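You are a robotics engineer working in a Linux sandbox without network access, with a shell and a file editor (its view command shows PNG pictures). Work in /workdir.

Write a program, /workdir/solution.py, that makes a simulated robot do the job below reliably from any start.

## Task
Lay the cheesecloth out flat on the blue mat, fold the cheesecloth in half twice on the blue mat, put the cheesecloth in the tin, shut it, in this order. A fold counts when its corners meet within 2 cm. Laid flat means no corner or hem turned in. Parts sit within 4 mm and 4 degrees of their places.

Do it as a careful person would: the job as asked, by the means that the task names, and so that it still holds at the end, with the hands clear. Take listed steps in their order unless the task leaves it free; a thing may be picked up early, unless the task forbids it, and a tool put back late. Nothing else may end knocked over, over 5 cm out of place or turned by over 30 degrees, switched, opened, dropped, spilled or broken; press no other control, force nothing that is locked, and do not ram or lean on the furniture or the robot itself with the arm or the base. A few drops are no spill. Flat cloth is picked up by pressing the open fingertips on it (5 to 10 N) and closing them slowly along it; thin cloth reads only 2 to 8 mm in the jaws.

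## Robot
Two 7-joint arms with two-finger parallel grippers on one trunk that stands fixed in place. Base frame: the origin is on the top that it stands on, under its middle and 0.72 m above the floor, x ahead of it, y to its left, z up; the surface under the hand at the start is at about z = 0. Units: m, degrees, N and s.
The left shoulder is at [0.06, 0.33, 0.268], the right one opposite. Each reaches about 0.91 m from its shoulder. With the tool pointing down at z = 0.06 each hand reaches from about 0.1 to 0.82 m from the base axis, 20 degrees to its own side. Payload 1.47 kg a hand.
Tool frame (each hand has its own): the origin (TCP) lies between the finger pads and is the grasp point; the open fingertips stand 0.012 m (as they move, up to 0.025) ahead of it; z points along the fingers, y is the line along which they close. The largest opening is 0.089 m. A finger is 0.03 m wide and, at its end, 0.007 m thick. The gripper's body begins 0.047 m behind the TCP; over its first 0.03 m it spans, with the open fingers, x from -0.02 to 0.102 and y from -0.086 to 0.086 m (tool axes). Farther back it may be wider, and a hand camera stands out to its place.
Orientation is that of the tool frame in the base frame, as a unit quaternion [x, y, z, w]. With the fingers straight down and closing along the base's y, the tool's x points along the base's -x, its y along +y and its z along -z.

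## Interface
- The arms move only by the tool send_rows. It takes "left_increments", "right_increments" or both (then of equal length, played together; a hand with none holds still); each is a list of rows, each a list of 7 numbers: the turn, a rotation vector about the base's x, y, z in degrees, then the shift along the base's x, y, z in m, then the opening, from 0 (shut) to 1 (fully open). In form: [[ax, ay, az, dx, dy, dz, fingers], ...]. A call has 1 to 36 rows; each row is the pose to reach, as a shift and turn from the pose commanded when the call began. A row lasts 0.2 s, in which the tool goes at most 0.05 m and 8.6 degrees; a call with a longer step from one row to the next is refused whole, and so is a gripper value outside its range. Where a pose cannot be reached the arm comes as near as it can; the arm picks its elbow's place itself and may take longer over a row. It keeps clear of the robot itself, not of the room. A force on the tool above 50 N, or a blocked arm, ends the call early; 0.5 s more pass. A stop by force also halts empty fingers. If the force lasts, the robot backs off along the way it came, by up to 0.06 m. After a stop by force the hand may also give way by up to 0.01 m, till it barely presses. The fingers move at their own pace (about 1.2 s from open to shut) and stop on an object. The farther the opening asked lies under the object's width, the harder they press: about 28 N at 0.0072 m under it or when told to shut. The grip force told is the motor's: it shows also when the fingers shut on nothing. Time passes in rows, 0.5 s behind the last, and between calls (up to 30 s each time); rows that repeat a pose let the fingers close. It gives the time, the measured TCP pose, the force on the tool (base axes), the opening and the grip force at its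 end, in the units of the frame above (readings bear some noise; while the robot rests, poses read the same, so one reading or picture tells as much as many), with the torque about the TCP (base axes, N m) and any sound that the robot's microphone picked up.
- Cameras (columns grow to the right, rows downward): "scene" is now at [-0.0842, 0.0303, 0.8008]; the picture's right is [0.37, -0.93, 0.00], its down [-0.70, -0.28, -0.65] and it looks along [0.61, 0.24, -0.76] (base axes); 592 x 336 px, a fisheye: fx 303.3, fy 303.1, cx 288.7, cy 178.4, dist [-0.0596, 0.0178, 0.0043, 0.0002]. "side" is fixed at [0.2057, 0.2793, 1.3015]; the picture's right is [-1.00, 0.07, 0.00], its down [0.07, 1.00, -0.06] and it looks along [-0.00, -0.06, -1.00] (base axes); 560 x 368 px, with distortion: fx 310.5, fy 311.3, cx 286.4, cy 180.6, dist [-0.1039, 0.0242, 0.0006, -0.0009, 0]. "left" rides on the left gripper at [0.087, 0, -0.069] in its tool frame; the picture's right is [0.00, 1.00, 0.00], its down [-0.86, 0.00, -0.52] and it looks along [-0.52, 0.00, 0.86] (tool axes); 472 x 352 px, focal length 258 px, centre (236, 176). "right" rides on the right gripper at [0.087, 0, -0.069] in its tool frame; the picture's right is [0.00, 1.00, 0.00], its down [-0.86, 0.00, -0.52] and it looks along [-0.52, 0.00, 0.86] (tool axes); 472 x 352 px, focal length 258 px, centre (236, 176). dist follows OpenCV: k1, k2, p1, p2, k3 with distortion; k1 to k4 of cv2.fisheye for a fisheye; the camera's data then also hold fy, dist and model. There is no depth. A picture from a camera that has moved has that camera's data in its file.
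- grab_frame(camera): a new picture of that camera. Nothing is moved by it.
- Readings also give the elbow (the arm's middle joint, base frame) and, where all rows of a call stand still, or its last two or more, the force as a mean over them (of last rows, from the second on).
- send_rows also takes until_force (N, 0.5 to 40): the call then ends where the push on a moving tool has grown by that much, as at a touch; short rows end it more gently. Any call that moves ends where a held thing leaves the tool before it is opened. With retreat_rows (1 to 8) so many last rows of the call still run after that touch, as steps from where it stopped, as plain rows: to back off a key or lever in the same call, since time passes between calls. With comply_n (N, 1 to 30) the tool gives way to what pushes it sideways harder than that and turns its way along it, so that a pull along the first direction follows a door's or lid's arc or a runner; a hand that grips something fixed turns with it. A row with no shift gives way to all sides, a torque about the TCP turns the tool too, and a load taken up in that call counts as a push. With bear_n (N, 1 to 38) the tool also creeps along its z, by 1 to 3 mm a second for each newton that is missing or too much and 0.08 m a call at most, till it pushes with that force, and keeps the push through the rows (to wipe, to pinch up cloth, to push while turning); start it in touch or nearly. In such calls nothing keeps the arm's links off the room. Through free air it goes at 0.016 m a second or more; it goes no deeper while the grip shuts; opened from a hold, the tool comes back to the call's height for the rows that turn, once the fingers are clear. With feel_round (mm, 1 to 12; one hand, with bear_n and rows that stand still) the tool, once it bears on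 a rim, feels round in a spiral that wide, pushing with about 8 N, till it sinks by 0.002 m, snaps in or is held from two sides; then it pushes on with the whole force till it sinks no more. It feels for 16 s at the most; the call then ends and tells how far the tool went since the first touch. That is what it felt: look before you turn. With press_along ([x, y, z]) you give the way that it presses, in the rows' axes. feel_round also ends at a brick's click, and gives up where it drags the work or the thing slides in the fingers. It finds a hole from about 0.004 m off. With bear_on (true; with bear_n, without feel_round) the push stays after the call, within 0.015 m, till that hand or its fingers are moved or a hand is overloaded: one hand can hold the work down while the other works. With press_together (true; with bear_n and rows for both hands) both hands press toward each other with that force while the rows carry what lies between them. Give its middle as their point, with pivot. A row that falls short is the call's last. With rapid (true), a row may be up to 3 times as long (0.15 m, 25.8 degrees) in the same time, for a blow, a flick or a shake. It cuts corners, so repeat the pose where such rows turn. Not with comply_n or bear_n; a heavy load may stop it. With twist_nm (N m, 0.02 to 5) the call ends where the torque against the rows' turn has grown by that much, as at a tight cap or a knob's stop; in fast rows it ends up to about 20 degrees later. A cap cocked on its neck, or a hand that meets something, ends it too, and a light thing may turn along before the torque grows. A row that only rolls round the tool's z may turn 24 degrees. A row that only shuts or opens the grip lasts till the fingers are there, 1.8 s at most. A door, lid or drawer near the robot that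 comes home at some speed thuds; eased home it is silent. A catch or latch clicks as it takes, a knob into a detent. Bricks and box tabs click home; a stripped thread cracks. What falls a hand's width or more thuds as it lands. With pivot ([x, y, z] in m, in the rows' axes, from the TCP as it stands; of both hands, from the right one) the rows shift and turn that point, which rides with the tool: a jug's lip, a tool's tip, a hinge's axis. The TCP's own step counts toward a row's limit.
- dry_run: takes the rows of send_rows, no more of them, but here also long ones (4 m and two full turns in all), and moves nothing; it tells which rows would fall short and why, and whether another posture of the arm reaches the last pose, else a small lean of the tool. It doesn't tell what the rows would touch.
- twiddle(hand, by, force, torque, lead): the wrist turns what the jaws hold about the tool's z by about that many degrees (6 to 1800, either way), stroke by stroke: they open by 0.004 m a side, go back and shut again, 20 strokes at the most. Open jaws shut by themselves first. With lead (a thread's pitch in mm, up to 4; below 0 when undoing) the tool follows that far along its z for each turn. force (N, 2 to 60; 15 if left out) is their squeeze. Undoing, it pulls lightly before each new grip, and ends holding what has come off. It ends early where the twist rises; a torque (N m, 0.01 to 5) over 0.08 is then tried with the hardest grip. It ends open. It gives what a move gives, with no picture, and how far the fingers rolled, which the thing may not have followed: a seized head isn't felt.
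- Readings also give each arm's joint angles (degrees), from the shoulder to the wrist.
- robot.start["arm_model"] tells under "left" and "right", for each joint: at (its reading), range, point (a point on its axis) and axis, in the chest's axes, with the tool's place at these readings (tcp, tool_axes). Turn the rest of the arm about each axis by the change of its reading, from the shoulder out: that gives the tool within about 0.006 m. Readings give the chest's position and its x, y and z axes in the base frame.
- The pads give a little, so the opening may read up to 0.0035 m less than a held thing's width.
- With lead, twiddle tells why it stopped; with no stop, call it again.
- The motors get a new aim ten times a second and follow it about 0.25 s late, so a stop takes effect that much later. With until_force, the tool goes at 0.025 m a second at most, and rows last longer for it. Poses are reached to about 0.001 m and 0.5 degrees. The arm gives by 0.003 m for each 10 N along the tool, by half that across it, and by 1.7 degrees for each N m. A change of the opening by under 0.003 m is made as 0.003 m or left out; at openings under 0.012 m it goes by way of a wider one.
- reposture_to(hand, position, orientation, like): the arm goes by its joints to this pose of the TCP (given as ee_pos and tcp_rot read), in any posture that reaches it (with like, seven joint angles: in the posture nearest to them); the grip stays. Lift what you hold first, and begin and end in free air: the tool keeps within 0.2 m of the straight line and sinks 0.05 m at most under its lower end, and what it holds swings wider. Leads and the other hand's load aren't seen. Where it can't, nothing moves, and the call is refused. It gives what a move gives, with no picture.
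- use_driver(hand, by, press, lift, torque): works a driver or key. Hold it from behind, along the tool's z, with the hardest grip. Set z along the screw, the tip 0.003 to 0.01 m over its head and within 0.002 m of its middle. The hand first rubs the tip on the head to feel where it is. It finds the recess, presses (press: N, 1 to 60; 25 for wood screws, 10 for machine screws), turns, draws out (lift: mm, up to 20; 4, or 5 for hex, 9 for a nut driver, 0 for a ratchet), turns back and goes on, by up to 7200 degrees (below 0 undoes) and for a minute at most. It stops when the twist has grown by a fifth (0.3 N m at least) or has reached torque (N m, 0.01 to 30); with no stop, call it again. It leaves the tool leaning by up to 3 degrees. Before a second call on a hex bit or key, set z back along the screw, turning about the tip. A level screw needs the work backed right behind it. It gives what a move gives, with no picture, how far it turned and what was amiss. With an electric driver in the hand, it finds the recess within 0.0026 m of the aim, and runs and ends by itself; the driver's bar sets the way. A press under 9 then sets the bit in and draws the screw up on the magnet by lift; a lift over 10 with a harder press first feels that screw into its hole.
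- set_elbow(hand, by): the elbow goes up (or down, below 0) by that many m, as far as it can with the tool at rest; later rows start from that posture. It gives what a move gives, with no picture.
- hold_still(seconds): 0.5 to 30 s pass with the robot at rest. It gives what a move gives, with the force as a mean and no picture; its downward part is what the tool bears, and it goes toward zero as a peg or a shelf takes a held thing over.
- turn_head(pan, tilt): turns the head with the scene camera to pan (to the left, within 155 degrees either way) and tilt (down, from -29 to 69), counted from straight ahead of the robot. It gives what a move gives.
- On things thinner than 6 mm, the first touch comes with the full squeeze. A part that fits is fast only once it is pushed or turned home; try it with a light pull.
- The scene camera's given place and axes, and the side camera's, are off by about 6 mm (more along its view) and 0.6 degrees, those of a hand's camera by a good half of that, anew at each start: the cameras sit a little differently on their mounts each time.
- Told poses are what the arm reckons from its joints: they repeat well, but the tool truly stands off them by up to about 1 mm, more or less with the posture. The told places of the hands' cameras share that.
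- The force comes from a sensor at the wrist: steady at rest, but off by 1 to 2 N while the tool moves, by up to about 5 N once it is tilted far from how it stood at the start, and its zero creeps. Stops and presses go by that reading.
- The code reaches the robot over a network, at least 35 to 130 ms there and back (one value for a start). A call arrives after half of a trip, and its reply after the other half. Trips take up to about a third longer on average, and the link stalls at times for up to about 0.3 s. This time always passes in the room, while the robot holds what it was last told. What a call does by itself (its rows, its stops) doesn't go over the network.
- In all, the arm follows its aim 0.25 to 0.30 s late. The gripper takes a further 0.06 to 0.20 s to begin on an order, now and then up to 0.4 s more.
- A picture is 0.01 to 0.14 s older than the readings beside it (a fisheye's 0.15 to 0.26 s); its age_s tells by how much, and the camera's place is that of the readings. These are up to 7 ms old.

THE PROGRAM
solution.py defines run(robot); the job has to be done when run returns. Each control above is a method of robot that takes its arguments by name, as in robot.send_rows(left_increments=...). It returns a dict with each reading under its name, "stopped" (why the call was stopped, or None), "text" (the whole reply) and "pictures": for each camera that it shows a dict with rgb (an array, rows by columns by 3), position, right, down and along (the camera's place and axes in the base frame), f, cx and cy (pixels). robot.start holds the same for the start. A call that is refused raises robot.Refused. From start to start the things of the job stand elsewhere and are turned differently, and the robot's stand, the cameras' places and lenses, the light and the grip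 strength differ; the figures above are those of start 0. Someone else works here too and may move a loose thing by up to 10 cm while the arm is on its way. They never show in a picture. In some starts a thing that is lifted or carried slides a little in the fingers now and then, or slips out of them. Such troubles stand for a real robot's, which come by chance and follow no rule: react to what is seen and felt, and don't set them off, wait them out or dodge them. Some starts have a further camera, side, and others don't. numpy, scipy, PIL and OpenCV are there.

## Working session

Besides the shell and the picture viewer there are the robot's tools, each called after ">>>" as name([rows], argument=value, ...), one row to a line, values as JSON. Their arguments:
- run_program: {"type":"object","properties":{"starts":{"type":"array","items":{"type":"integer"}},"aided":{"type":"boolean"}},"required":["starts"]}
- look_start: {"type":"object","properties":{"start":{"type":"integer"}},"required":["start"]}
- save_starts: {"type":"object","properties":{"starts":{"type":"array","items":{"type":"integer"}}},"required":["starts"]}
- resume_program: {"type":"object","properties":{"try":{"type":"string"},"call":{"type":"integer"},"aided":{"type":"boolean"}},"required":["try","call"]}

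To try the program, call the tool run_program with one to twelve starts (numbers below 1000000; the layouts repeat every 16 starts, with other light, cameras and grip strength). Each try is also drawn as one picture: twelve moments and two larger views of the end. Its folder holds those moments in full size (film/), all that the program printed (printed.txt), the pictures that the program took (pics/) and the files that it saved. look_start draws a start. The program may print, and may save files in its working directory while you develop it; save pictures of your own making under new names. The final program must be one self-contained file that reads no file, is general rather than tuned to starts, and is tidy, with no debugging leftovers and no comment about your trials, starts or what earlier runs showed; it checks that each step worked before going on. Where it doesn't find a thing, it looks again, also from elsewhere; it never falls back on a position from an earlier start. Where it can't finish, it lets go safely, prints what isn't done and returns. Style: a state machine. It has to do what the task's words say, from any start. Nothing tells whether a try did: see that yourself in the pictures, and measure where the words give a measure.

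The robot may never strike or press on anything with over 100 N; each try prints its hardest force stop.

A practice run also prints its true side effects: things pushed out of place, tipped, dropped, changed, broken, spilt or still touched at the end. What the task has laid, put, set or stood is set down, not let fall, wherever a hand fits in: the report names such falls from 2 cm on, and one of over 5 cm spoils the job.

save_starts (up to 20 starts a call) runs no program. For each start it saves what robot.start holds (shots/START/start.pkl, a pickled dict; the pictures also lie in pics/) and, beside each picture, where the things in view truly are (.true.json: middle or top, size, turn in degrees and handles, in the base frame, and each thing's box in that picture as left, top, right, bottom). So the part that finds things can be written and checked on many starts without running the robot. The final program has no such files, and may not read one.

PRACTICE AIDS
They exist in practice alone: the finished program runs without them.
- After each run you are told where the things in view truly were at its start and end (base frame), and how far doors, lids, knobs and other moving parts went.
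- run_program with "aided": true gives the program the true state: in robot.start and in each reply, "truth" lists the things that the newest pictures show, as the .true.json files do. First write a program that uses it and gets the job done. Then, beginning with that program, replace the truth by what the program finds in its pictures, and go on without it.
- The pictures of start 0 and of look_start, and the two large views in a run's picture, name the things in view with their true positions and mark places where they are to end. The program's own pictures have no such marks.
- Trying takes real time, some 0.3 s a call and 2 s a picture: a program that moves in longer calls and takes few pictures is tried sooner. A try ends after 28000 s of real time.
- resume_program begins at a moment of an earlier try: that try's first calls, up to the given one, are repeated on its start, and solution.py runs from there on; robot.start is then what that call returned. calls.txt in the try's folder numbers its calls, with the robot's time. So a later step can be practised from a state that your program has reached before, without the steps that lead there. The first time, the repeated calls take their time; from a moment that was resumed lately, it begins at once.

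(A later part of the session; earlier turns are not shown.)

```bash
cd /workdir; ls; ls src dev runs | head -150; wc -l src/*.py; cat build.sh
```

```text
build.sh
dev
pics
runs
shots
solution.py
src
src_011
src_018
src_020
src_029
start0
dev:
base.py
brief.sh
draw.py
e1.py
e2.py
e3.py
e4.py
e5.py
e6.py
e7.py
kin.py
lib.py
mock.py
mont.py
ov.py
seq.py
t1.py
t10.py
t11.py
t12.py
t13.py
t14.py
t2.py
t3.py
t4.py
t5.py
t6.py
t7.py
t8.py
t9.py
vis.py

runs:
002_start0
003_start0
003_start1
003_start2
003_start3
003_start4
003_start5
003_start6
003_start7
004_start1
005_start0
005_start16
005_start19
005_start3
005_start32
005_start35
005_start4
005_start48
005_start5
005_start51
005_start6
005_start7
006_start0
006_start3
006_start4
006_start5
006_start6
006_start7
007_start0
007_start16
007_start32
007_start48
007_start64
007_start80
008_start0
008_start1
008_start2
008_start3
008_start4
008_start6
009_start0
009_start1
009_start13
009_start2
009_start3
009_start4
010_start0
010_start1
010_start13
010_start2
010_start3
010_start4
011_start0
011_start1
011_start13
011_start2
011_start3
011_start4
012_start0
013_start1
013_start2
013_start3
013_start4
013_start5
013_start6
014_start1
014_start2
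014_start3
014_start4
014_start5
014_start6
015_start2
015_start3
015_start4
015_start5
015_start6
015_start7
018_start101
018_start102
018_start104
018_start105
018_start106
018_start107
018_start108
018_start109
018_start110
018_start111
018_start112
018_start113
019_start113
020_start113
020_start114
020_start116
020_start118
020_start125
020_start126
021_start114
021_start116
021_start118
021_start119
021_start125
021_start126
022_start116
023_start116
024_start116
025_start116
026_start116
027_start116
028_start116
029_start116
030_start142
030_start143
030_start144
030_start146
030_start148
030_start150
   154 src/a_geo.py
   197 src/b_body.py
   424 src/c_see.py
   614 src/d_job.py
    67 src/x1.py
    47 src/x10.py
    81 src/x11.py
   110 src/x2.py
    95 src/x3.py
     6 src/x4.py
    47 src/x5.py
    30 src/x6.py
     6 src/x7.py
    41 src/x8.py
    42 src/x9.py
    71 src/z_dev.py
     9 src/z_exp.py
    18 src/z_resume.py
  2059 total
cat src/a_geo.py src/b_body.py src/c_see.py src/d_job.py src/z_dev.py src/$1.py > solution.py
```

```bash
cd /workdir; cat src/a_geo.py src/b_body.py
```

```text
"""Lays a cheesecloth flat on the mat, folds it twice, puts it in the tin and shuts the tin."""
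import math
from dataclasses import dataclass, replace

import cv2
import numpy as np
from scipy import ndimage, optimize
from scipy.spatial.transform import Rotation

HANDS = ('left', 'right')
OTHER = {'left': 'right', 'right': 'left'}
SHOULDER = {'left': np.array([0.06, 0.33]), 'right': np.array([0.06, -0.33])}
JAW = 0.0887                                # widest opening
TIPS = 0.025                                # from the TCP to the shut fingertips
EYE = np.array([0.087, 0.0, -0.069])        # the hand camera in the tool frame
MOUNT_PLAY = np.array([0.003, 0.003, 0.004, 0.006, 0.006, 0.006])     # how far off its mount may be, m and rad
HAND_BALLS = np.array([[0, -0.035, -0.06, 0.033], [0, 0.035, -0.06, 0.033], [0, 0, -0.11, 0.045], [0.075, 0, -0.08, 0.033],
                       [0.045, 0, -0.12, 0.025], [0, 0, -0.17, 0.043], [0, 0, -0.24, 0.048]])      # x, y, z, radius
UP = np.array([0.0, 0.0, 1.0])
FINGERS_DOWN = Rotation.from_quat([0, 1, 0, 0])

MAT_TOP = 0.003
CLOTH_SIDE = 0.298
TIN_SIDE, TIN_RIM = 0.216, 0.05
LID_SIDE, LID_TOP, LID_SHUT = 0.224, 0.019, 0.056       # its top on the table and on the tin


class Setback(Exception):
    """A step did not go as planned; the job looks again and goes on from what it sees."""


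# ---------------------------------------------------------------- geometry

def unit(degrees):
    return np.array([math.cos(math.radians(degrees)), math.sin(math.radians(degrees))])


def heading(v):
    return math.degrees(math.atan2(v[1], v[0]))


def wrap(degrees, period=360):
    return (degrees + period / 2) % period - period / 2


def length(v):
    return float(np.linalg.norm(v))


def direction(v):
    return v / length(v)


def cross(a, b):
    return a[..., 0] * b[..., 1] - a[..., 1] * b[..., 0]


def azimuth(hand, point):
    return heading(np.asarray(point)[:2] - SHOULDER[hand])


def relief(hand, point, way=None):
    """The lean that eases the arm: fingertips inward at a point near the shoulder, outward at a far one.
    With way, the lean keeps to that line."""
    outward = unit(azimuth(hand, point))
    if way is not None:
        outward = way * math.copysign(1, way @ outward)
    return outward if length(np.asarray(point)[:2] - SHOULDER[hand]) > 0.45 else -outward


def wrist_yaw(hand, point, yaw):
    """The same yaw, counted within the range that the wrist has at that point."""
    middle = azimuth(hand, point) - 180
    return middle + wrap(yaw - middle)


class Pose:
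    """A tool pose. The jaws close along yaw + 90 and the camera stands toward yaw + 180.
    lean is a level vector that says where the fingertips point; its length is in degrees."""

    def __init__(self, pos, yaw, lean=(0, 0)):
        self.pos, self.yaw, self.lean = np.array(pos, float), float(yaw), np.array(lean, float)
        self.rot = Rotation.from_rotvec([self.lean[1], -self.lean[0], 0], degrees=True) \
            * Rotation.from_euler('z', self.yaw, degrees=True) * FINGERS_DOWN

    @classmethod
    def placing(cls, tool_point, place, yaw, lean=(0, 0)):
        """The pose that brings a point of the tool to a place."""
        pose = cls(place, yaw, lean)
        return pose.moved(-pose.rot.apply(tool_point))

    @classmethod
    def tips_at(cls, place, yaw, lean=(0, 0)):
        return cls.placing([0, 0, TIPS], place, yaw, lean)

    @property
    def tips(self):
        return self.pos + self.rot.apply([0, 0, TIPS])

    def moved(self, shift):
        return Pose(self.pos + shift, self.yaw, self.lean)

    def toward(self, other, share):
        return Pose(self.pos + (other.pos - self.pos) * share, self.yaw + (other.yaw - self.yaw) * share,
                    self.lean + (other.lean - self.lean) * share)

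    def angle_to(self, other):
        return math.degrees((other.rot * self.rot.inv()).magnitude())

    def room_to(self, other):
        """The space between two hands at these poses."""
        mine, theirs = (pose.pos + pose.rot.apply(HAND_BALLS[:, :3]) for pose in (self, other))
        return (np.linalg.norm(mine[:, None] - theirs, axis=2) - HAND_BALLS[:, 3:] - HAND_BALLS[:, 3]).min()


class ArmModel:
    """Foresees the joint angles and the elbow's place, which the robot picks by itself."""

    def __init__(self, hand, model, chest):
        self.hand, self.zero = hand, np.radians(model['at'])
        self.points, self.tcp = np.array(model['point']) + chest, np.array(model['tcp']) + chest
        self.axes = np.array([direction(np.array(axis)) for axis in model['axis']])
        self.tool = np.array(model['tool_axes']).T

    def forward(self, joints):
        """The TCP, the tool's axes, and a point on and the axis of each joint."""
        turn, shift, points, axes = np.eye(3), np.zeros(3), [], []
        for point, axis, angle in zip(self.points, self.axes, joints - self.zero):
            points.append(turn @ point + shift)
            axes.append(turn @ axis)
            step = cv2.Rodrigues(axis * angle)[0]
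            turn, shift = turn @ step, shift + turn @ (point - step @ point)
        return turn @ self.tcp + shift, turn @ self.tool, np.array(points), np.array(axes)

    def solve(self, joints, pose, steps, movable=1.0):
        """The joints (degrees) that reach the pose with the least change, the elbow, and what error is left."""
        joints, goal = np.radians(joints), pose.rot.as_matrix()
        for _ in range(steps):
            tcp, tool, points, axes = self.forward(joints)
            error = np.r_[pose.pos - tcp, 0.3 * cv2.Rodrigues(goal @ tool.T)[0].ravel()]
            if length(error) < 5e-4:
                break
            jacobian = np.vstack([np.cross(axes, tcp - points).T, 0.3 * axes.T]) * movable
            change = jacobian.T @ np.linalg.solve(jacobian @ jacobian.T + 1e-5 * np.eye(6), error)
            joints = joints + change / max(1, length(change) / 0.6)
        return np.degrees(joints), points[3], length(error)

    def upright(self, pose):
        """The posture for a pose that has the elbow straight above the line from shoulder to wrist."""
        side = -1 if self.hand == 'left' else 1
        bearing = azimuth(self.hand, pose.pos - pose.rot.apply([0, 0, 0.25]))
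        guess = [side * bearing, 0, 0, 120, 0, 60, -side * (pose.yaw - bearing + 180)]
        return self.solve(guess, pose, 14, np.array([1, 1, 0, 1, 1, 1, 1]))


# ---------------------------------------------------------------- the arms

class Body:
    """Moves the arms. It keeps them from stretching fully, winding up, or backing an elbow into the room."""
    ROW = 0.2

    def __init__(self, robot):
        self.robot, self.now = robot, dict(robot.start)
        chest = np.array(robot.start['chest position'])
        self.model = {h: ArmModel(h, robot.start['arm_model'][h], chest) for h in HANDS}
        self.grip = {h: min(1.0, self.gap(h) / JAW) for h in HANDS}
        self.elbow_limit = -0.05

    def gap(self, hand):
        return self.now[hand + '_finger_gap']

    def joints(self, hand):
        return self.now[hand + '_joint angles']

    def pose(self, hand):
        pos, rot = np.array(self.now[hand + '_ee_pos']), Rotation.from_quat(self.now[hand + '_tcp_rot'])
        z = rot.apply([0, 0, 1])
        lean = unit(heading(z)) * math.degrees(math.atan2(length(z[:2]), -z[2]))
        yaw = heading((Rotation.from_rotvec([-lean[1], lean[0], 0], degrees=True) * rot).apply([-1, 0, 0]))
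        wound = azimuth(hand, pos) - 180 + self.joints(hand)[6] * (1 if hand == 'left' else -1)
        return Pose(pos, wound + wrap(yaw - wound), lean)

    def call(self, control, **arguments):
        try:
            reply = getattr(self.robot, control)(**arguments)
        except self.robot.Refused as refusal:
            raise Setback(f'{control} was refused: {refusal}') from None
        self.now.update(reply)
        return reply

    def picture(self, camera):
        return self.call('grab_frame', camera=camera)['pictures'][camera]

    def sound(self, posture, spare=0.0):
        """Whether a posture keeps within the limits; spare (0 to 1) asks for room beyond them."""
        joints, elbow, error = posture
        return (error < 0.004 and 20 + 30 * spare < joints[3] < 178 - 8 * spare and abs(joints[6]) < 174 - 4 * spare
                and elbow[0] > max(self.elbow_limit + 0.04, -0.04) * spare + self.elbow_limit * (1 - spare))

    def easy(self, hand, pose, spare=1.0):
        return (pose.pos + pose.rot.apply(EYE))[0] > self.elbow_limit and self.sound(self.model[hand].upright(pose), spare)

    def eased(self, hand, place, yaw, way=None, lean=(0, 0), spare=1.0):
        """The fingertips at a place, the tool leaning no more than the arm needs: along way, or else radially."""
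        for more in range(0, 50, 5):
            pose = Pose.tips_at(place, yaw, lean + more * relief(hand, place, way))
            if self.easy(hand, pose, spare):
                return pose
        raise Setback(f'the {hand} hand does not reach {np.round(place, 2)}')

    def route(self, goals, speed, turn):
        """Rows for each hand through its poses; the hands pass their poses together."""
        goals = {h: g if isinstance(g, list) else [g] for h, g in goals.items()}
        last, rows = {h: self.pose(h) for h in goals}, {h: [] for h in goals}
        for i in range(max(map(len, goals.values()))):
            ahead = {h: g[min(i, len(g) - 1)] for h, g in goals.items()}
            seconds = max(max(length(ahead[h].pos - last[h].pos) / speed,
                              math.hypot(ahead[h].yaw - last[h].yaw, length(ahead[h].lean - last[h].lean)) / turn)
                          for h in goals)
            count = max(1, math.ceil(seconds / self.ROW - 0.01))
            for h in goals:
                rows[h] += [last[h].toward(ahead[h], k / count) for k in range(1, count + 1)]
            last = ahead
        return rows

    def passable(self, hand, rows):
        joints = self.joints(hand)
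        for pose in rows:
            posture = self.model[hand].solve(joints, pose, 4)
            joints = posture[0]
            if not self.sound(posture):
                return False
        return True

    def apart(self, rows):
        """Whether the hands keep clear of each other."""
        here = {hand: self.pose(hand) for hand in HANDS}
        count = len(next(iter(rows.values())))
        least = min(0.025, here['left'].room_to(here['right']) - 0.002)
        return all(left.room_to(right) > least for left, right in zip(*(rows.get(h, [here[h]] * count) for h in HANDS)))

    def relieved(self, hand, rows):
        """The same path of the fingertips, the tool leaning by as much more as the arm needs to pass."""
        rise = np.minimum(1, 3 * np.arange(1, len(rows) + 1) / len(rows))
        for more in range(0, 35, 5):
            for shares in (np.minimum(rise, np.r_[rise[-2::-1], 0]), rise):
                leaning = [Pose.tips_at(pose.tips, pose.yaw, pose.lean + more * share * relief(hand, pose.tips))
                           for pose, share in zip(rows, shares)]
                if self.passable(hand, leaning):
                    return leaning
        return rows

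    def play(self, rows, grips=None, **options):
        """Sends the rows, in as many calls as it takes. grips gives each hand's opening, one for all rows or one each."""
        count = len(next(iter(rows.values())))
        grips = {h: np.broadcast_to((grips or {}).get(h, self.grip[h]), count) for h in rows}
        done = 0
        while done < count:
            starts = {h: self.pose(h) for h in rows}
            end = min(count, done + 36)
            end = next((i for i in range(done + 1, end) if any(abs(rows[h][i].yaw - starts[h].yaw) > 150 for h in rows)), end)
            increments = {h + '_increments': [[*(pose.rot * starts[h].rot.inv()).as_rotvec(degrees=True).tolist(),
                                               *(pose.pos - starts[h].pos).tolist(), float(grip)]
                                              for pose, grip in zip(rows[h][done:end], grips[h][done:end])] for h in rows}
            self.grip.update({h: float(grips[h][end - 1]) for h in rows})
            reply = self.call('send_rows', **increments, **options)
            if reply['stopped']:
                break
            done = end
        return reply

    def move(self, goals, speed=0.22, turn=38, grips=None, wait=0, may_lean=False, **options):
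        """Moves the hands along straight lines. With a stop asked for in options, tells whether that stop came."""
        rows = self.route(goals, speed, turn)
        if may_lean:
            rows = self.route({h: self.relieved(h, poses) for h, poses in rows.items()}, min(0.24, 1.5 * speed), turn)
        for hand, poses in rows.items():
            if not self.passable(hand, poses):
                raise Setback(f'the {hand} arm cannot go straight to {poses[-1].pos.round(2)}')
            poses += poses[-1:] * wait
        if not self.apart(rows):
            raise Setback('the hands would come too near each other')
        stopped = self.play(rows, grips, **options)['stopped']
        if stopped and not options:
            raise Setback(stopped)
        for hand, poses in rows.items():
            if not options and length(poses[-1].pos - self.pose(hand).pos) > 0.015:
                raise Setback(f'the {hand} hand fell short of {poses[-1].pos.round(2)}')
        return bool(stopped)

    def direct(self, hand, poses):
        """Whether the hand had best go through the poses in straight lines, rather than take a new posture."""
        here, rows = self.pose(hand), self.route({hand: poses}, 0.22, 38)
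        return (length(poses[0].pos - here.pos) < 0.35 and abs(poses[0].yaw - here.yaw) < 65 and abs(self.joints(hand)[2]) < 25
                and self.passable(hand, rows[hand]) and self.apart(rows))

    def reposture(self, hand, pose):
        posture = self.model[hand].upright(pose)
        if not self.sound(posture):
            raise Setback(f'the {hand} hand does not reach {pose.pos.round(2)}')
        self.call('reposture_to', hand=hand, position=pose.pos.tolist(), orientation=pose.rot.as_quat().tolist(),
                  like=posture[0].tolist())

    def go(self, hand, pose):
        """Takes an empty hand to a pose, from free air to free air, and opens it."""
        if self.direct(hand, [pose]):
            self.move({hand: pose}, grips={hand: 1.0})
            return
        self.reposture(hand, pose)
        if self.grip[hand] < 0.95:
            self.set_grips({hand: 1.0})

    def hover(self, poses, opening, height=0.05):
        """Brings empty hands to that height over their poses."""
        for hand, pose in poses.items():
            if not self.direct(hand, [pose.moved(height * UP), pose]):
                self.reposture(hand, self.eased(hand, pose.tips + (height + 0.04) * UP, pose.yaw))
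        self.move({h: pose.moved(height * UP) for h, pose in poses.items()}, grips=dict.fromkeys(poses, opening))

    def withdraw(self, hands):
        """Lifts open hands clear, and away from their own arm's foot where they are close to it."""
        goals = {}
        for hand in hands:
            here = self.pose(hand)
            away = np.r_[unit(azimuth(hand, here.tips)), 0] * max(0, 0.16 - length(here.tips[:2] - SHOULDER[hand]))
            goals[hand] = [here.moved(0.035 * UP + 0.3 * away), self.eased(hand, here.tips + 0.09 * UP + away, here.yaw)]
        self.move(goals, may_lean=True)

    def park(self, hand):
        pose = Pose.tips_at([0.38, 0.56, 0.2], -150) if hand == 'left' else Pose.tips_at([0.40, -0.42, 0.2], -180)
        if length(pose.pos - self.pose(hand).pos) > 0.02:
            self.go(hand, pose)

    def set_grips(self, grips):
        self.call('send_rows', **{h + '_increments': [[0] * 6 + [grip]] for h, grip in grips.items()})
        self.grip.update(grips)

    def view_pose(self, hand, point, height, yaws=None):
        """An easy pose from which the hand's camera, that high up, has the point in the part of its picture above the fingers."""
        here, options = self.pose(hand), []
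        for yaw in yaws if yaws is not None else [here.yaw, *range(-360, 0, 45)]:
            yaw = wrist_yaw(hand, point, yaw)
            for lean in (15, 0, 30, -15):
                eye = np.r_[point[:2] - unit(yaw) * height * math.tan(math.radians(22 - lean)), height]
                pose = Pose.placing(EYE, eye, yaw, -unit(yaw) * lean)
                options.append((abs(yaw - here.yaw) + 3 * abs(lean - 12) + 200 * length(pose.pos - here.pos), pose))
        for _, pose in sorted(options, key=lambda option: option[0]):
            if self.easy(hand, pose):
                return pose
        raise Setback(f'the {hand} camera cannot be brought over {np.round(point, 2)}')
```

```bash
cd /workdir; cat src/c_see.py
```

```text
# ---------------------------------------------------------------- seeing

CLOTH_BLUE, METAL_BLUE = 0.2, 0.36          # how much bluer than the wood they are


def project(camera, points):
    """Where points of the base frame fall in the picture of a hand's camera."""
    offset = np.asarray(points, float) - camera['position']
    depth = np.maximum(offset @ camera['along'], 1e-6)
    return np.stack([camera['cx'] - 0.5 + camera['f'] * (offset @ camera['right']) / depth,
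                     camera['cy'] - 0.5 + camera['f'] * (offset @ camera['down']) / depth], -1)


def on_level(camera, pixels, level):
    """Where the rays through pixels meet a level."""
    rays = np.c_[(pixels + 0.5 - [camera['cx'], camera['cy']]) / camera['f'], np.ones(len(pixels))] \
        @ np.array([camera['right'], camera['down'], camera['along']])
    eye = np.asarray(camera['position'])
    return eye[:2] + rays[:, :2] * ((level - eye[2]) / rays[:, 2])[:, None]


def remounted(camera, error):
    """The camera's data, corrected by a shift and a turn in its own axes."""
    axes = np.array([camera['right'], camera['down'], camera['along']]).T
    right, down, along = (axes @ Rotation.from_rotvec(error[3:]).as_matrix()).T
    return {**camera, 'position': camera['position'] + axes @ error[:3], 'right': right, 'down': down, 'along': along}


def blueness(rgb):
    """A measure of hue that shade does not change: least on wood, more on cloth and metal, most on the mat."""
    logs = np.log(cv2.GaussianBlur(rgb.astype(np.float32), (0, 0), 0.7) + 4)
    return logs[..., 2] - 0.5 * (logs[..., 0] + logs[..., 1])


def disc(radius):
    return cv2.getStructuringElement(cv2.MORPH_ELLIPSE, (2 * radius + 1, 2 * radius + 1))


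def opened(mask, radius):
    return cv2.morphologyEx(mask.astype(np.uint8), cv2.MORPH_OPEN, disc(radius)) > 0


def grown(mask, radius):
    return cv2.dilate(mask.astype(np.uint8), disc(radius)) > 0


def largest(mask):
    labels, count = ndimage.label(mask)
    return labels == 1 + np.bincount(labels.ravel())[1:].argmax() if count else mask


def unhidden(camera):
    """The pixels that show neither the hand's own fingers nor the feet of the arms and the head."""
    value = camera['rgb'].max(2)
    free = np.zeros(value.shape, np.uint8)
    free[2:-2, 2:-2] = 1
    dark = value < 0.42 * np.percentile(value, 75)
    dark[:205] = False
    labels, _ = ndimage.label(opened(dark, 2))
    free[grown(np.isin(labels, np.setdiff1d(labels[-12:], [0])), 4)] = 0
    ring = np.array([unit(a) for a in range(0, 360, 20)])
    posts = [(SHOULDER[h], radius, top) for h in HANDS for radius, top in ((0.066, 0.012), (0.05, 0.2))]
    for middle, radius, top in posts + [(np.array([-0.01, 0.0]), 0.075, 0.12)]:
        points = np.array([[*(middle + radius * d), z] for d in ring for z in (0, top)])
        points = points[(points - camera['position']) @ camera['along'] > 0.02]
        if len(points) > 2:
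            cv2.fillConvexPoly(free, cv2.convexHull(project(camera, points).round().astype(np.int32)), 0)
    return free


class TopView:
    """A picture redrawn as from straight above on one level, in cells of 1 mm: rows run along x, columns along y.
    Its blueness is counted from that of the wood."""
    CELL = 0.001

    def __init__(self, camera, wood, level, low, high, edge_x=np.inf):
        self.origin = np.array(low, float)
        self.x, self.y = np.meshgrid(*(np.arange(a, b, self.CELL) for a, b in zip(low, high)), indexing='ij')
        self.pixels = project(camera, np.stack([self.x, self.y, np.full_like(self.x, level)], -1)).astype(np.float32)
        eye = camera['position']
        on_table = eye[0] + (self.x - eye[0]) * eye[2] / (eye[2] - level) < edge_x
        self.seen = (self.warp(unhidden(camera).astype(np.float32)) > 0.99) & on_table
        blue = blueness(camera['rgb']) - wood
        glaring_cloth = (camera['rgb'][..., 0] > 244) & (blue < min(METAL_BLUE, -wood) - 0.03)
        self.blue = self.warp(np.where(glaring_cloth, np.minimum(blue, CLOTH_BLUE), blue))

    def warp(self, image):
        return cv2.remap(image, self.pixels[..., 0], self.pixels[..., 1], cv2.INTER_LINEAR)

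    def place(self, cells):
        return self.origin + np.asarray(cells, float)[..., ::-1] * self.CELL

    def cell(self, places):
        return ((np.asarray(places) - self.origin) / self.CELL)[..., ::-1]

    def sample(self, image, places):
        cells = self.cell(places)
        return ndimage.map_coordinates(image.astype(np.float32), [cells[..., 1], cells[..., 0]], order=1)

    def outline(self, mask):
        """The edge of a mask as points 1 mm apart, anticlockwise."""
        contours = cv2.findContours(mask.astype(np.uint8), cv2.RETR_EXTERNAL, cv2.CHAIN_APPROX_NONE)[0]
        points = ndimage.gaussian_filter1d(self.place(max(contours, key=len)[:, 0]), 1.2, axis=0, mode='wrap')
        if cross(points, np.roll(points, -1, 0)).sum() < 0:
            points = points[::-1]
        points = np.vstack([points, points[:1]])
        along = np.r_[0, np.cumsum(np.linalg.norm(np.diff(points, axis=0), axis=1))]
        steps = np.arange(0, along[-1], self.CELL)
        return np.stack([np.interp(steps, along, points[:, k]) for k in (0, 1)], 1)


@dataclass
class Box:
    """A rectangle seen from above; its length runs along its yaw."""
    middle: np.ndarray
    yaw: float
    length: float
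    width: float
    top: float = 0.0

    def corner_toward(self, way):
        axes = unit(self.yaw) * self.length / 2, unit(self.yaw + 90) * self.width / 2
        return self.middle + sum(axis * np.sign(axis @ way) for axis in axes)


def blobs(view, mask):
    """The smallest box round each part of a mask."""
    for contour in cv2.findContours(mask.astype(np.uint8), cv2.RETR_EXTERNAL, cv2.CHAIN_APPROX_SIMPLE)[0]:
        a, b, c, _ = view.place(cv2.boxPoints(cv2.minAreaRect(contour)))
        short, long = sorted((b - a, c - b), key=length)
        yield Box((a + c) / 2, heading(long), length(long), length(short))


def fit_line(points):
    middle = points.mean(0)
    way = np.linalg.svd(points - middle, full_matrices=False)[2][0]
    return middle, way if way @ (points[-1] - points[0]) > 0 else -way


def meet(a, b):
    return a[0] + a[1] * cross(b[0] - a[0], b[1]) / cross(a[1], b[1])


@dataclass
class Corner:
    """A corner of the cloth's outline. Its hems run from the tip; the second lies anticlockwise of the first."""
    tip: np.ndarray
    hems: tuple
    runs: tuple = (0.0, 0.0)        # how far each hem stays straight
    score: float = 0.0              # near 1 for a true corner that lies flat, less for the end of a fold

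    @property
    def angle(self):
        return math.degrees(math.atan2(cross(*self.hems), self.hems[0] @ self.hems[1]))

    @property
    def out(self):
        return -direction(self.hems[0] + self.hems[1])


def straight_run(points):
    """How many of the points lie on a line from the first on."""
    count = 10
    while count < len(points):
        middle, way = fit_line(points[:count + 2])
        if np.abs(cross(points[:count + 2] - middle, way)).max() > 0.0012 + 0.00002 * count:
            break
        count += 2 + count // 20
    return count


class Cloth:
    """The cloth in one view: its outline and the corners of that."""

    def __init__(self, view, mask):
        self.view, self.mask, self.edge = view, mask, view.outline(mask)
        self.area = mask.sum() * view.CELL ** 2
        self.middle = np.array([view.x[mask].mean(), view.y[mask].mean()])
        self.in_sight = view.sample(ndimage.distance_transform_edt(view.seen) * view.CELL, self.edge) > 0.005
        self.corners = sorted(self.find_corners(), key=lambda corner: -corner.score)

    @classmethod
    def find(cls, view, bluest=0.45):
        """The largest patch of the cloth's hue; bluest is where it ends against a bluer ground."""
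        core = largest(opened((view.blue > 0.13) & (view.blue < 0.255) & view.seen, 4))
        if core.sum() < 2500:
            return None
        labels, _ = ndimage.label(opened((view.blue > 0.10) & (view.blue < bluest) & view.seen, 2) & grown(core, 12))
        return cls(view, ndimage.binary_fill_holes(labels == np.bincount(labels[core]).argmax()))

    def box(self):
        return max(blobs(self.view, self.mask), key=lambda box: box.length)

    def rim(self, place, out):
        """Where the outline ends, going out along the line through a place."""
        ahead = self.edge[np.abs(cross(self.edge - place, out)) < 0.015]
        if not len(ahead):
            raise Setback('the cloth is not where it was')
        return place + out * ((ahead - place) @ out).max()

    def by_corner(self, place, end, side, inset):
        """On the end of the cloth that is at a place, the point that far in from one side."""
        return self.rim(self.rim(place - 0.03 * end, side) - inset * side, end)

    def tip_toward(self, way):
        return self.edge[np.argmax(self.edge @ way)]

    def find_corners(self):
        edge, count = self.edge, len(self.edge)
        before, after = edge - np.roll(edge, 9, 0), np.roll(edge, -9, 0) - edge
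        bend = np.degrees(np.arctan2(cross(before, after), (before * after).sum(1)))
        for i in np.flatnonzero((bend > 38) & (bend == ndimage.maximum_filter1d(bend, 19, mode='wrap')) & self.in_sight):
            sides = [edge[(i + sign * np.arange(4, min(420, count // 2))) % count] for sign in (1, -1)]
            runs = [straight_run(side) for side in sides]
            lines = [fit_line(side[:min(run, 36)]) for side, run in zip(sides, runs)]
            corner = Corner(edge[i], (lines[0][1], lines[1][1]), tuple((run + 4) * 0.001 for run in runs))
            if 25 < corner.angle < 140:
                corner.tip = meet(*lines)
                blunt = np.linalg.norm(edge - corner.tip, axis=1).min()
                corner.score = min(1, min(corner.runs) / 0.035) \
                    * math.exp(-((corner.angle - 90) / 18) ** 2 - (max(0, blunt - 0.0025) / 0.002) ** 2)
                yield corner

    def corner_toward(self, way, reach=0.025):
        """The best corner at the cloth's far end in a direction; where there is none, one made up at that end."""
        end = self.tip_toward(way)
        there = [c for c in self.corners if (end - c.tip) @ way < reach and c.score > 0.08]
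        return there[0] if there else Corner(end, (unit(heading(way) + 135), unit(heading(way) - 135)))


def mat_rim(camera):
    """The pixels, to a fraction, at which the mat borders on the table, and the blueness of that wood."""
    blue, free = blueness(camera['rgb']), unhidden(camera) > 0
    core = largest(opened((blue > 0.28) & free, 2))
    around = grown(core, 10) & ~grown(core, 6) & free
    if core.sum() < 4000 or not around.any():
        return np.zeros((0, 2)), 0.0
    wood = float(np.median(blue[around & (blue < np.percentile(blue[around], 15) + 0.09)]))
    mat = ndimage.binary_fill_holes((blue > (wood + np.median(blue[core])) / 2) & grown(core, 3))
    bare = (np.abs(blue - wood) < 0.1) & free
    rim = mat & grown(~mat, 1) & ~grown(opened(~(bare | grown(mat, 4)), 1) | ~free, 6)
    contrast = cv2.GaussianBlur(camera['rgb'][..., 2].astype(np.float32) - camera['rgb'][..., 0], (0, 0), 1.0)
    sides = [cv2.blur(contrast * m, (17, 17))[rim] / cv2.blur(m.astype(np.float32), (17, 17))[rim].clip(1e-3)
             for m in (~grown(~mat, 3), bare & ~grown(mat, 3))]
    slope = np.stack(np.gradient(contrast)[::-1], -1)[rim]
    steps = ((sides[0] + sides[1]) / 2 - contrast[rim]) / (slope ** 2).sum(1).clip(1.0)
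    return np.argwhere(rim)[:, ::-1] + slope * steps[:, None], wood


def fit_mat(sightings, low, high):
    """From the mat's rim as one camera saw it from several sides: the mat's extent and the error of that camera's mount."""
    def misses(x):
        found = [x[4:] / MOUNT_PLAY]
        for camera, pixels in sightings:
            true = remounted(camera, x[4:])
            gaps = []
            for side in range(4):
                facing = (true['position'][side % 2] - x[side]) * (1 if side > 1 else -1) > 0
                gaps.append(on_level(true, pixels[::3], 0.0 if facing else MAT_TOP)[:, side % 2] - x[side])
            found.append(np.take_along_axis(np.array(gaps), np.abs(gaps).argmin(0)[None], 0)[0] / 0.002)
        return np.concatenate(found)

    x = optimize.least_squares(misses, np.r_[low, high, np.zeros(6)], loss='cauchy', f_scale=2, x_scale=0.003).x
    return x[:2], x[2:4], x[4:]


def fit_metal(view, guess):
    """Fits a square to the outline of a metal thing against the wood; None unless most of its sides show."""
    square = guess
    for reach in (0.02, 0.007):
        offsets, points, sides = np.arange(reach, -reach, -0.0005), [], []
        for side in range(4):
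            out, along = unit(square.yaw + 90 * side), unit(square.yaw + 90 * side + 90)
            for share in np.linspace(-0.42, 0.42, 25):
                line = square.middle + along * square.length * share + out * (square.length / 2 + offsets[:, None])
                blue, seen = view.sample(view.blue, line), view.sample(view.seen, line) > 0.99
                steps = np.flatnonzero((blue[:-1] < 0.15) & (blue[1:] >= 0.15))
                steps = [i for i in steps if i >= 6 and seen[i - 6:i + 6].all() and blue[i - 6] < 0.08]
                if steps:
                    points.append(line[min(steps, key=lambda i: abs(offsets[i]))])
                    sides.append(side)
        if (np.bincount(sides, minlength=4) >= 6).sum() < 3:
            return None
        points, sides = np.array(points), np.array(sides)

        def misses(x):
            angles = np.radians(x[2] + 90 * sides)
            return ((points - x[:2]) * np.c_[np.cos(angles), np.sin(angles)]).sum(1) - x[3] / 2

        fit = optimize.least_squares(misses, [*square.middle, square.yaw, square.length], loss='cauchy', f_scale=0.001,
                                     x_scale=[1, 1, 500, 1])
        square = Box(fit.x[:2], fit.x[2], fit.x[3], fit.x[3])
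    return square if (np.abs(fit.fun) < 0.002).sum() > 40 else None


class Scene:
    """Finds the things of the job with the hands' cameras."""

    def __init__(self, body):
        self.body = body
        self.mount = {hand: np.zeros(6) for hand in HANDS}
        self.wood = {}
        self.mat_low = self.mat_high = self.edge_x = None

    def camera(self, hand):
        return remounted(self.body.picture(hand), self.mount[hand])

    def look(self, hand, point, height, yaws=None):
        self.body.go(hand, self.body.view_pose(hand, np.asarray(point, float), height, yaws))
        return self.camera(hand)

    def find_mat(self):
        for point in ((0.32, 0.15), (0.35, 0.28), (0.35, -0.05), (0.22, 0.12)):
            camera = self.look('right', point, 0.45, [-180, -135])
            rim, wood = mat_rim(camera)
            if len(rim) > 100:
                low, high = np.percentile(on_level(camera, rim, MAT_TOP), [1, 99], axis=0)
                if (high - low).min() > CLOTH_SIDE:
                    self.mat_low, self.mat_high = low, high
                    return camera, rim, wood
        raise Setback('the mat is not in sight')

    def calibrate(self, hand, first=None):
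        """Looks at the mat from several sides, which tells how the camera truly sits on its hand."""
        self.mount[hand] = np.zeros(6)
        if first is None:
            camera = self.look(hand, (self.mat_low + self.mat_high) / 2 + [0.06, 0], 0.42, [-180])
            first = camera, *mat_rim(camera)
        sightings, self.wood[hand] = [first[:2]], first[2]
        corner = np.array([self.mat_high[0], self.mat_low[1]])
        for offset, yaw in (((-0.04, 0.03), -100), ((-0.02, 0.11), -180), ((-0.04, 0.03), -260)):
            camera = self.look(hand, corner + offset, 0.21, [yaw])
            sightings.append((camera, mat_rim(camera)[0]))
        if min(len(rim) for _, rim in sightings) < 60:
            raise Setback('the rim of the mat is not in sight')
        low, high, error = fit_mat(sightings, self.mat_low, self.mat_high)
        if np.abs(error / MOUNT_PLAY).max() > 5:
            raise Setback('the pictures of the mat do not agree')
        self.mount[hand] = error
        return low, high

    def find_table_edge(self, camera):
        view = TopView(camera, self.wood['right'], 0.0, [self.mat_high[0] + 0.008, self.mat_low[1]], self.mat_high + [0.1, 0])
        wooden = ((np.abs(view.blue) < 0.1) & view.seen).sum(1) > 0.5 * view.seen.sum(1)
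        self.edge_x = view.x[np.argmin(np.r_[wooden[:-1], False]), 0]

    def view(self, hand, camera, level, low, high):
        return TopView(camera, self.wood[hand], level, low, high, self.edge_x - 0.002)

    def cloth(self, hand, camera, level=MAT_TOP + 0.001):
        """The cloth, if it shows on the mat or to the right of it."""
        return Cloth.find(self.view(hand, camera, level, (0.0, self.mat_low[1] - 0.42), (self.edge_x, self.mat_high[1] + 0.03)))

    def cloth_in_tin(self, camera, tin):
        return Cloth.find(self.view('left', camera, 0.014, tin.middle - 0.25, tin.middle + 0.25), 0.26)

    def shelf_view(self, camera, level):
        """The table to the left of the mat."""
        return self.view('left', camera, level, (-0.25, self.mat_high[1] - 0.2), (self.edge_x, self.mat_high[1] + 0.55))

    def search(self, name, points, spot):
        """Looks over the points in turn till spot finds a thing, then measures it from straight above."""
        for point in points:
            for _ in range(3):
                try:
                    camera = self.look('left', point, 0.38, [-90, -135, -180, -45, -225])
                except Setback:
                    break
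                rough, exact = spot(camera)
                if rough is None:
                    break
                if exact is not None and length(exact.middle - point) < 0.04:
                    return exact
                point = (exact or rough).middle
        raise Setback(f'the {name} is not in sight')

    def spot_tin(self, camera):
        view = self.shelf_view(camera, TIN_RIM)
        metal = ndimage.binary_fill_holes((view.blue > 0.15) & view.seen)
        bars = [bar.middle for bar in self.bars(view)]
        boxes = [box for box in blobs(view, opened(metal & ~grown(view.blue > 0.55, 3), 6))
                 if 0.1 < box.width and box.length < 0.26 and all(length(bar - box.middle) > 0.1 for bar in bars)]
        if not boxes:
            return None, None
        rough = max(boxes, key=lambda box: box.width)
        return rough, self.measure_tin(view, rough)

    @staticmethod
    def measure_tin(view, rough):
        tin = fit_metal(view, Box(rough.middle, wrap(rough.yaw, 90), TIN_SIDE, TIN_SIDE))
        return tin if tin and abs(tin.length - TIN_SIDE) < 0.007 else None

    @staticmethod
    def bars(view):
        """Blue patches as small as the lid's handle."""
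        return [box for box in blobs(view, opened((view.blue > 0.6) & view.seen, 2))
                if 0.06 < box.length < 0.11 and 0.008 < box.width < 0.04]

    def spot_lid(self, camera):
        """The lid, with its yaw along its handle; its height follows from how large it looks."""
        bars = self.bars(self.shelf_view(camera, LID_TOP + 0.012))
        if not bars:
            return None, None
        for level in (LID_TOP, LID_SHUT):
            bar = (self.bars(self.shelf_view(camera, level + 0.012)) or bars)[0]
            lid = fit_metal(self.shelf_view(camera, level), Box(bar.middle, bar.yaw, LID_SIDE, LID_SIDE))
            if lid:
                eye, scale = camera['position'], (LID_SIDE + 0.001) / lid.length
                top = eye[2] + (level - eye[2]) * scale
                if abs(top - level) < 0.02:
                    return bar, Box(eye[:2] + (lid.middle - eye[:2]) * scale, lid.yaw, LID_SIDE, LID_SIDE, top)
        return bars[0], None

    def beside_mat(self, *offsets):
        return [np.array([self.mat_high[0], self.mat_high[1]]) + offset for offset in offsets]

    def find_tin(self, last=None):
        points = self.beside_mat((-0.12, 0.15), (-0.15, 0.3), (-0.3, 0.22))
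        return self.search('tin', ([last.middle] if last else []) + points, self.spot_tin)

    def find_lid(self, last=None):
        points = self.beside_mat((-0.42, 0.22), (-0.3, 0.32), (-0.12, 0.15), (-0.1, 0.32), (-0.15, -0.05))
        return self.search('lid', ([last.middle] if last else []) + points, self.spot_lid)
```

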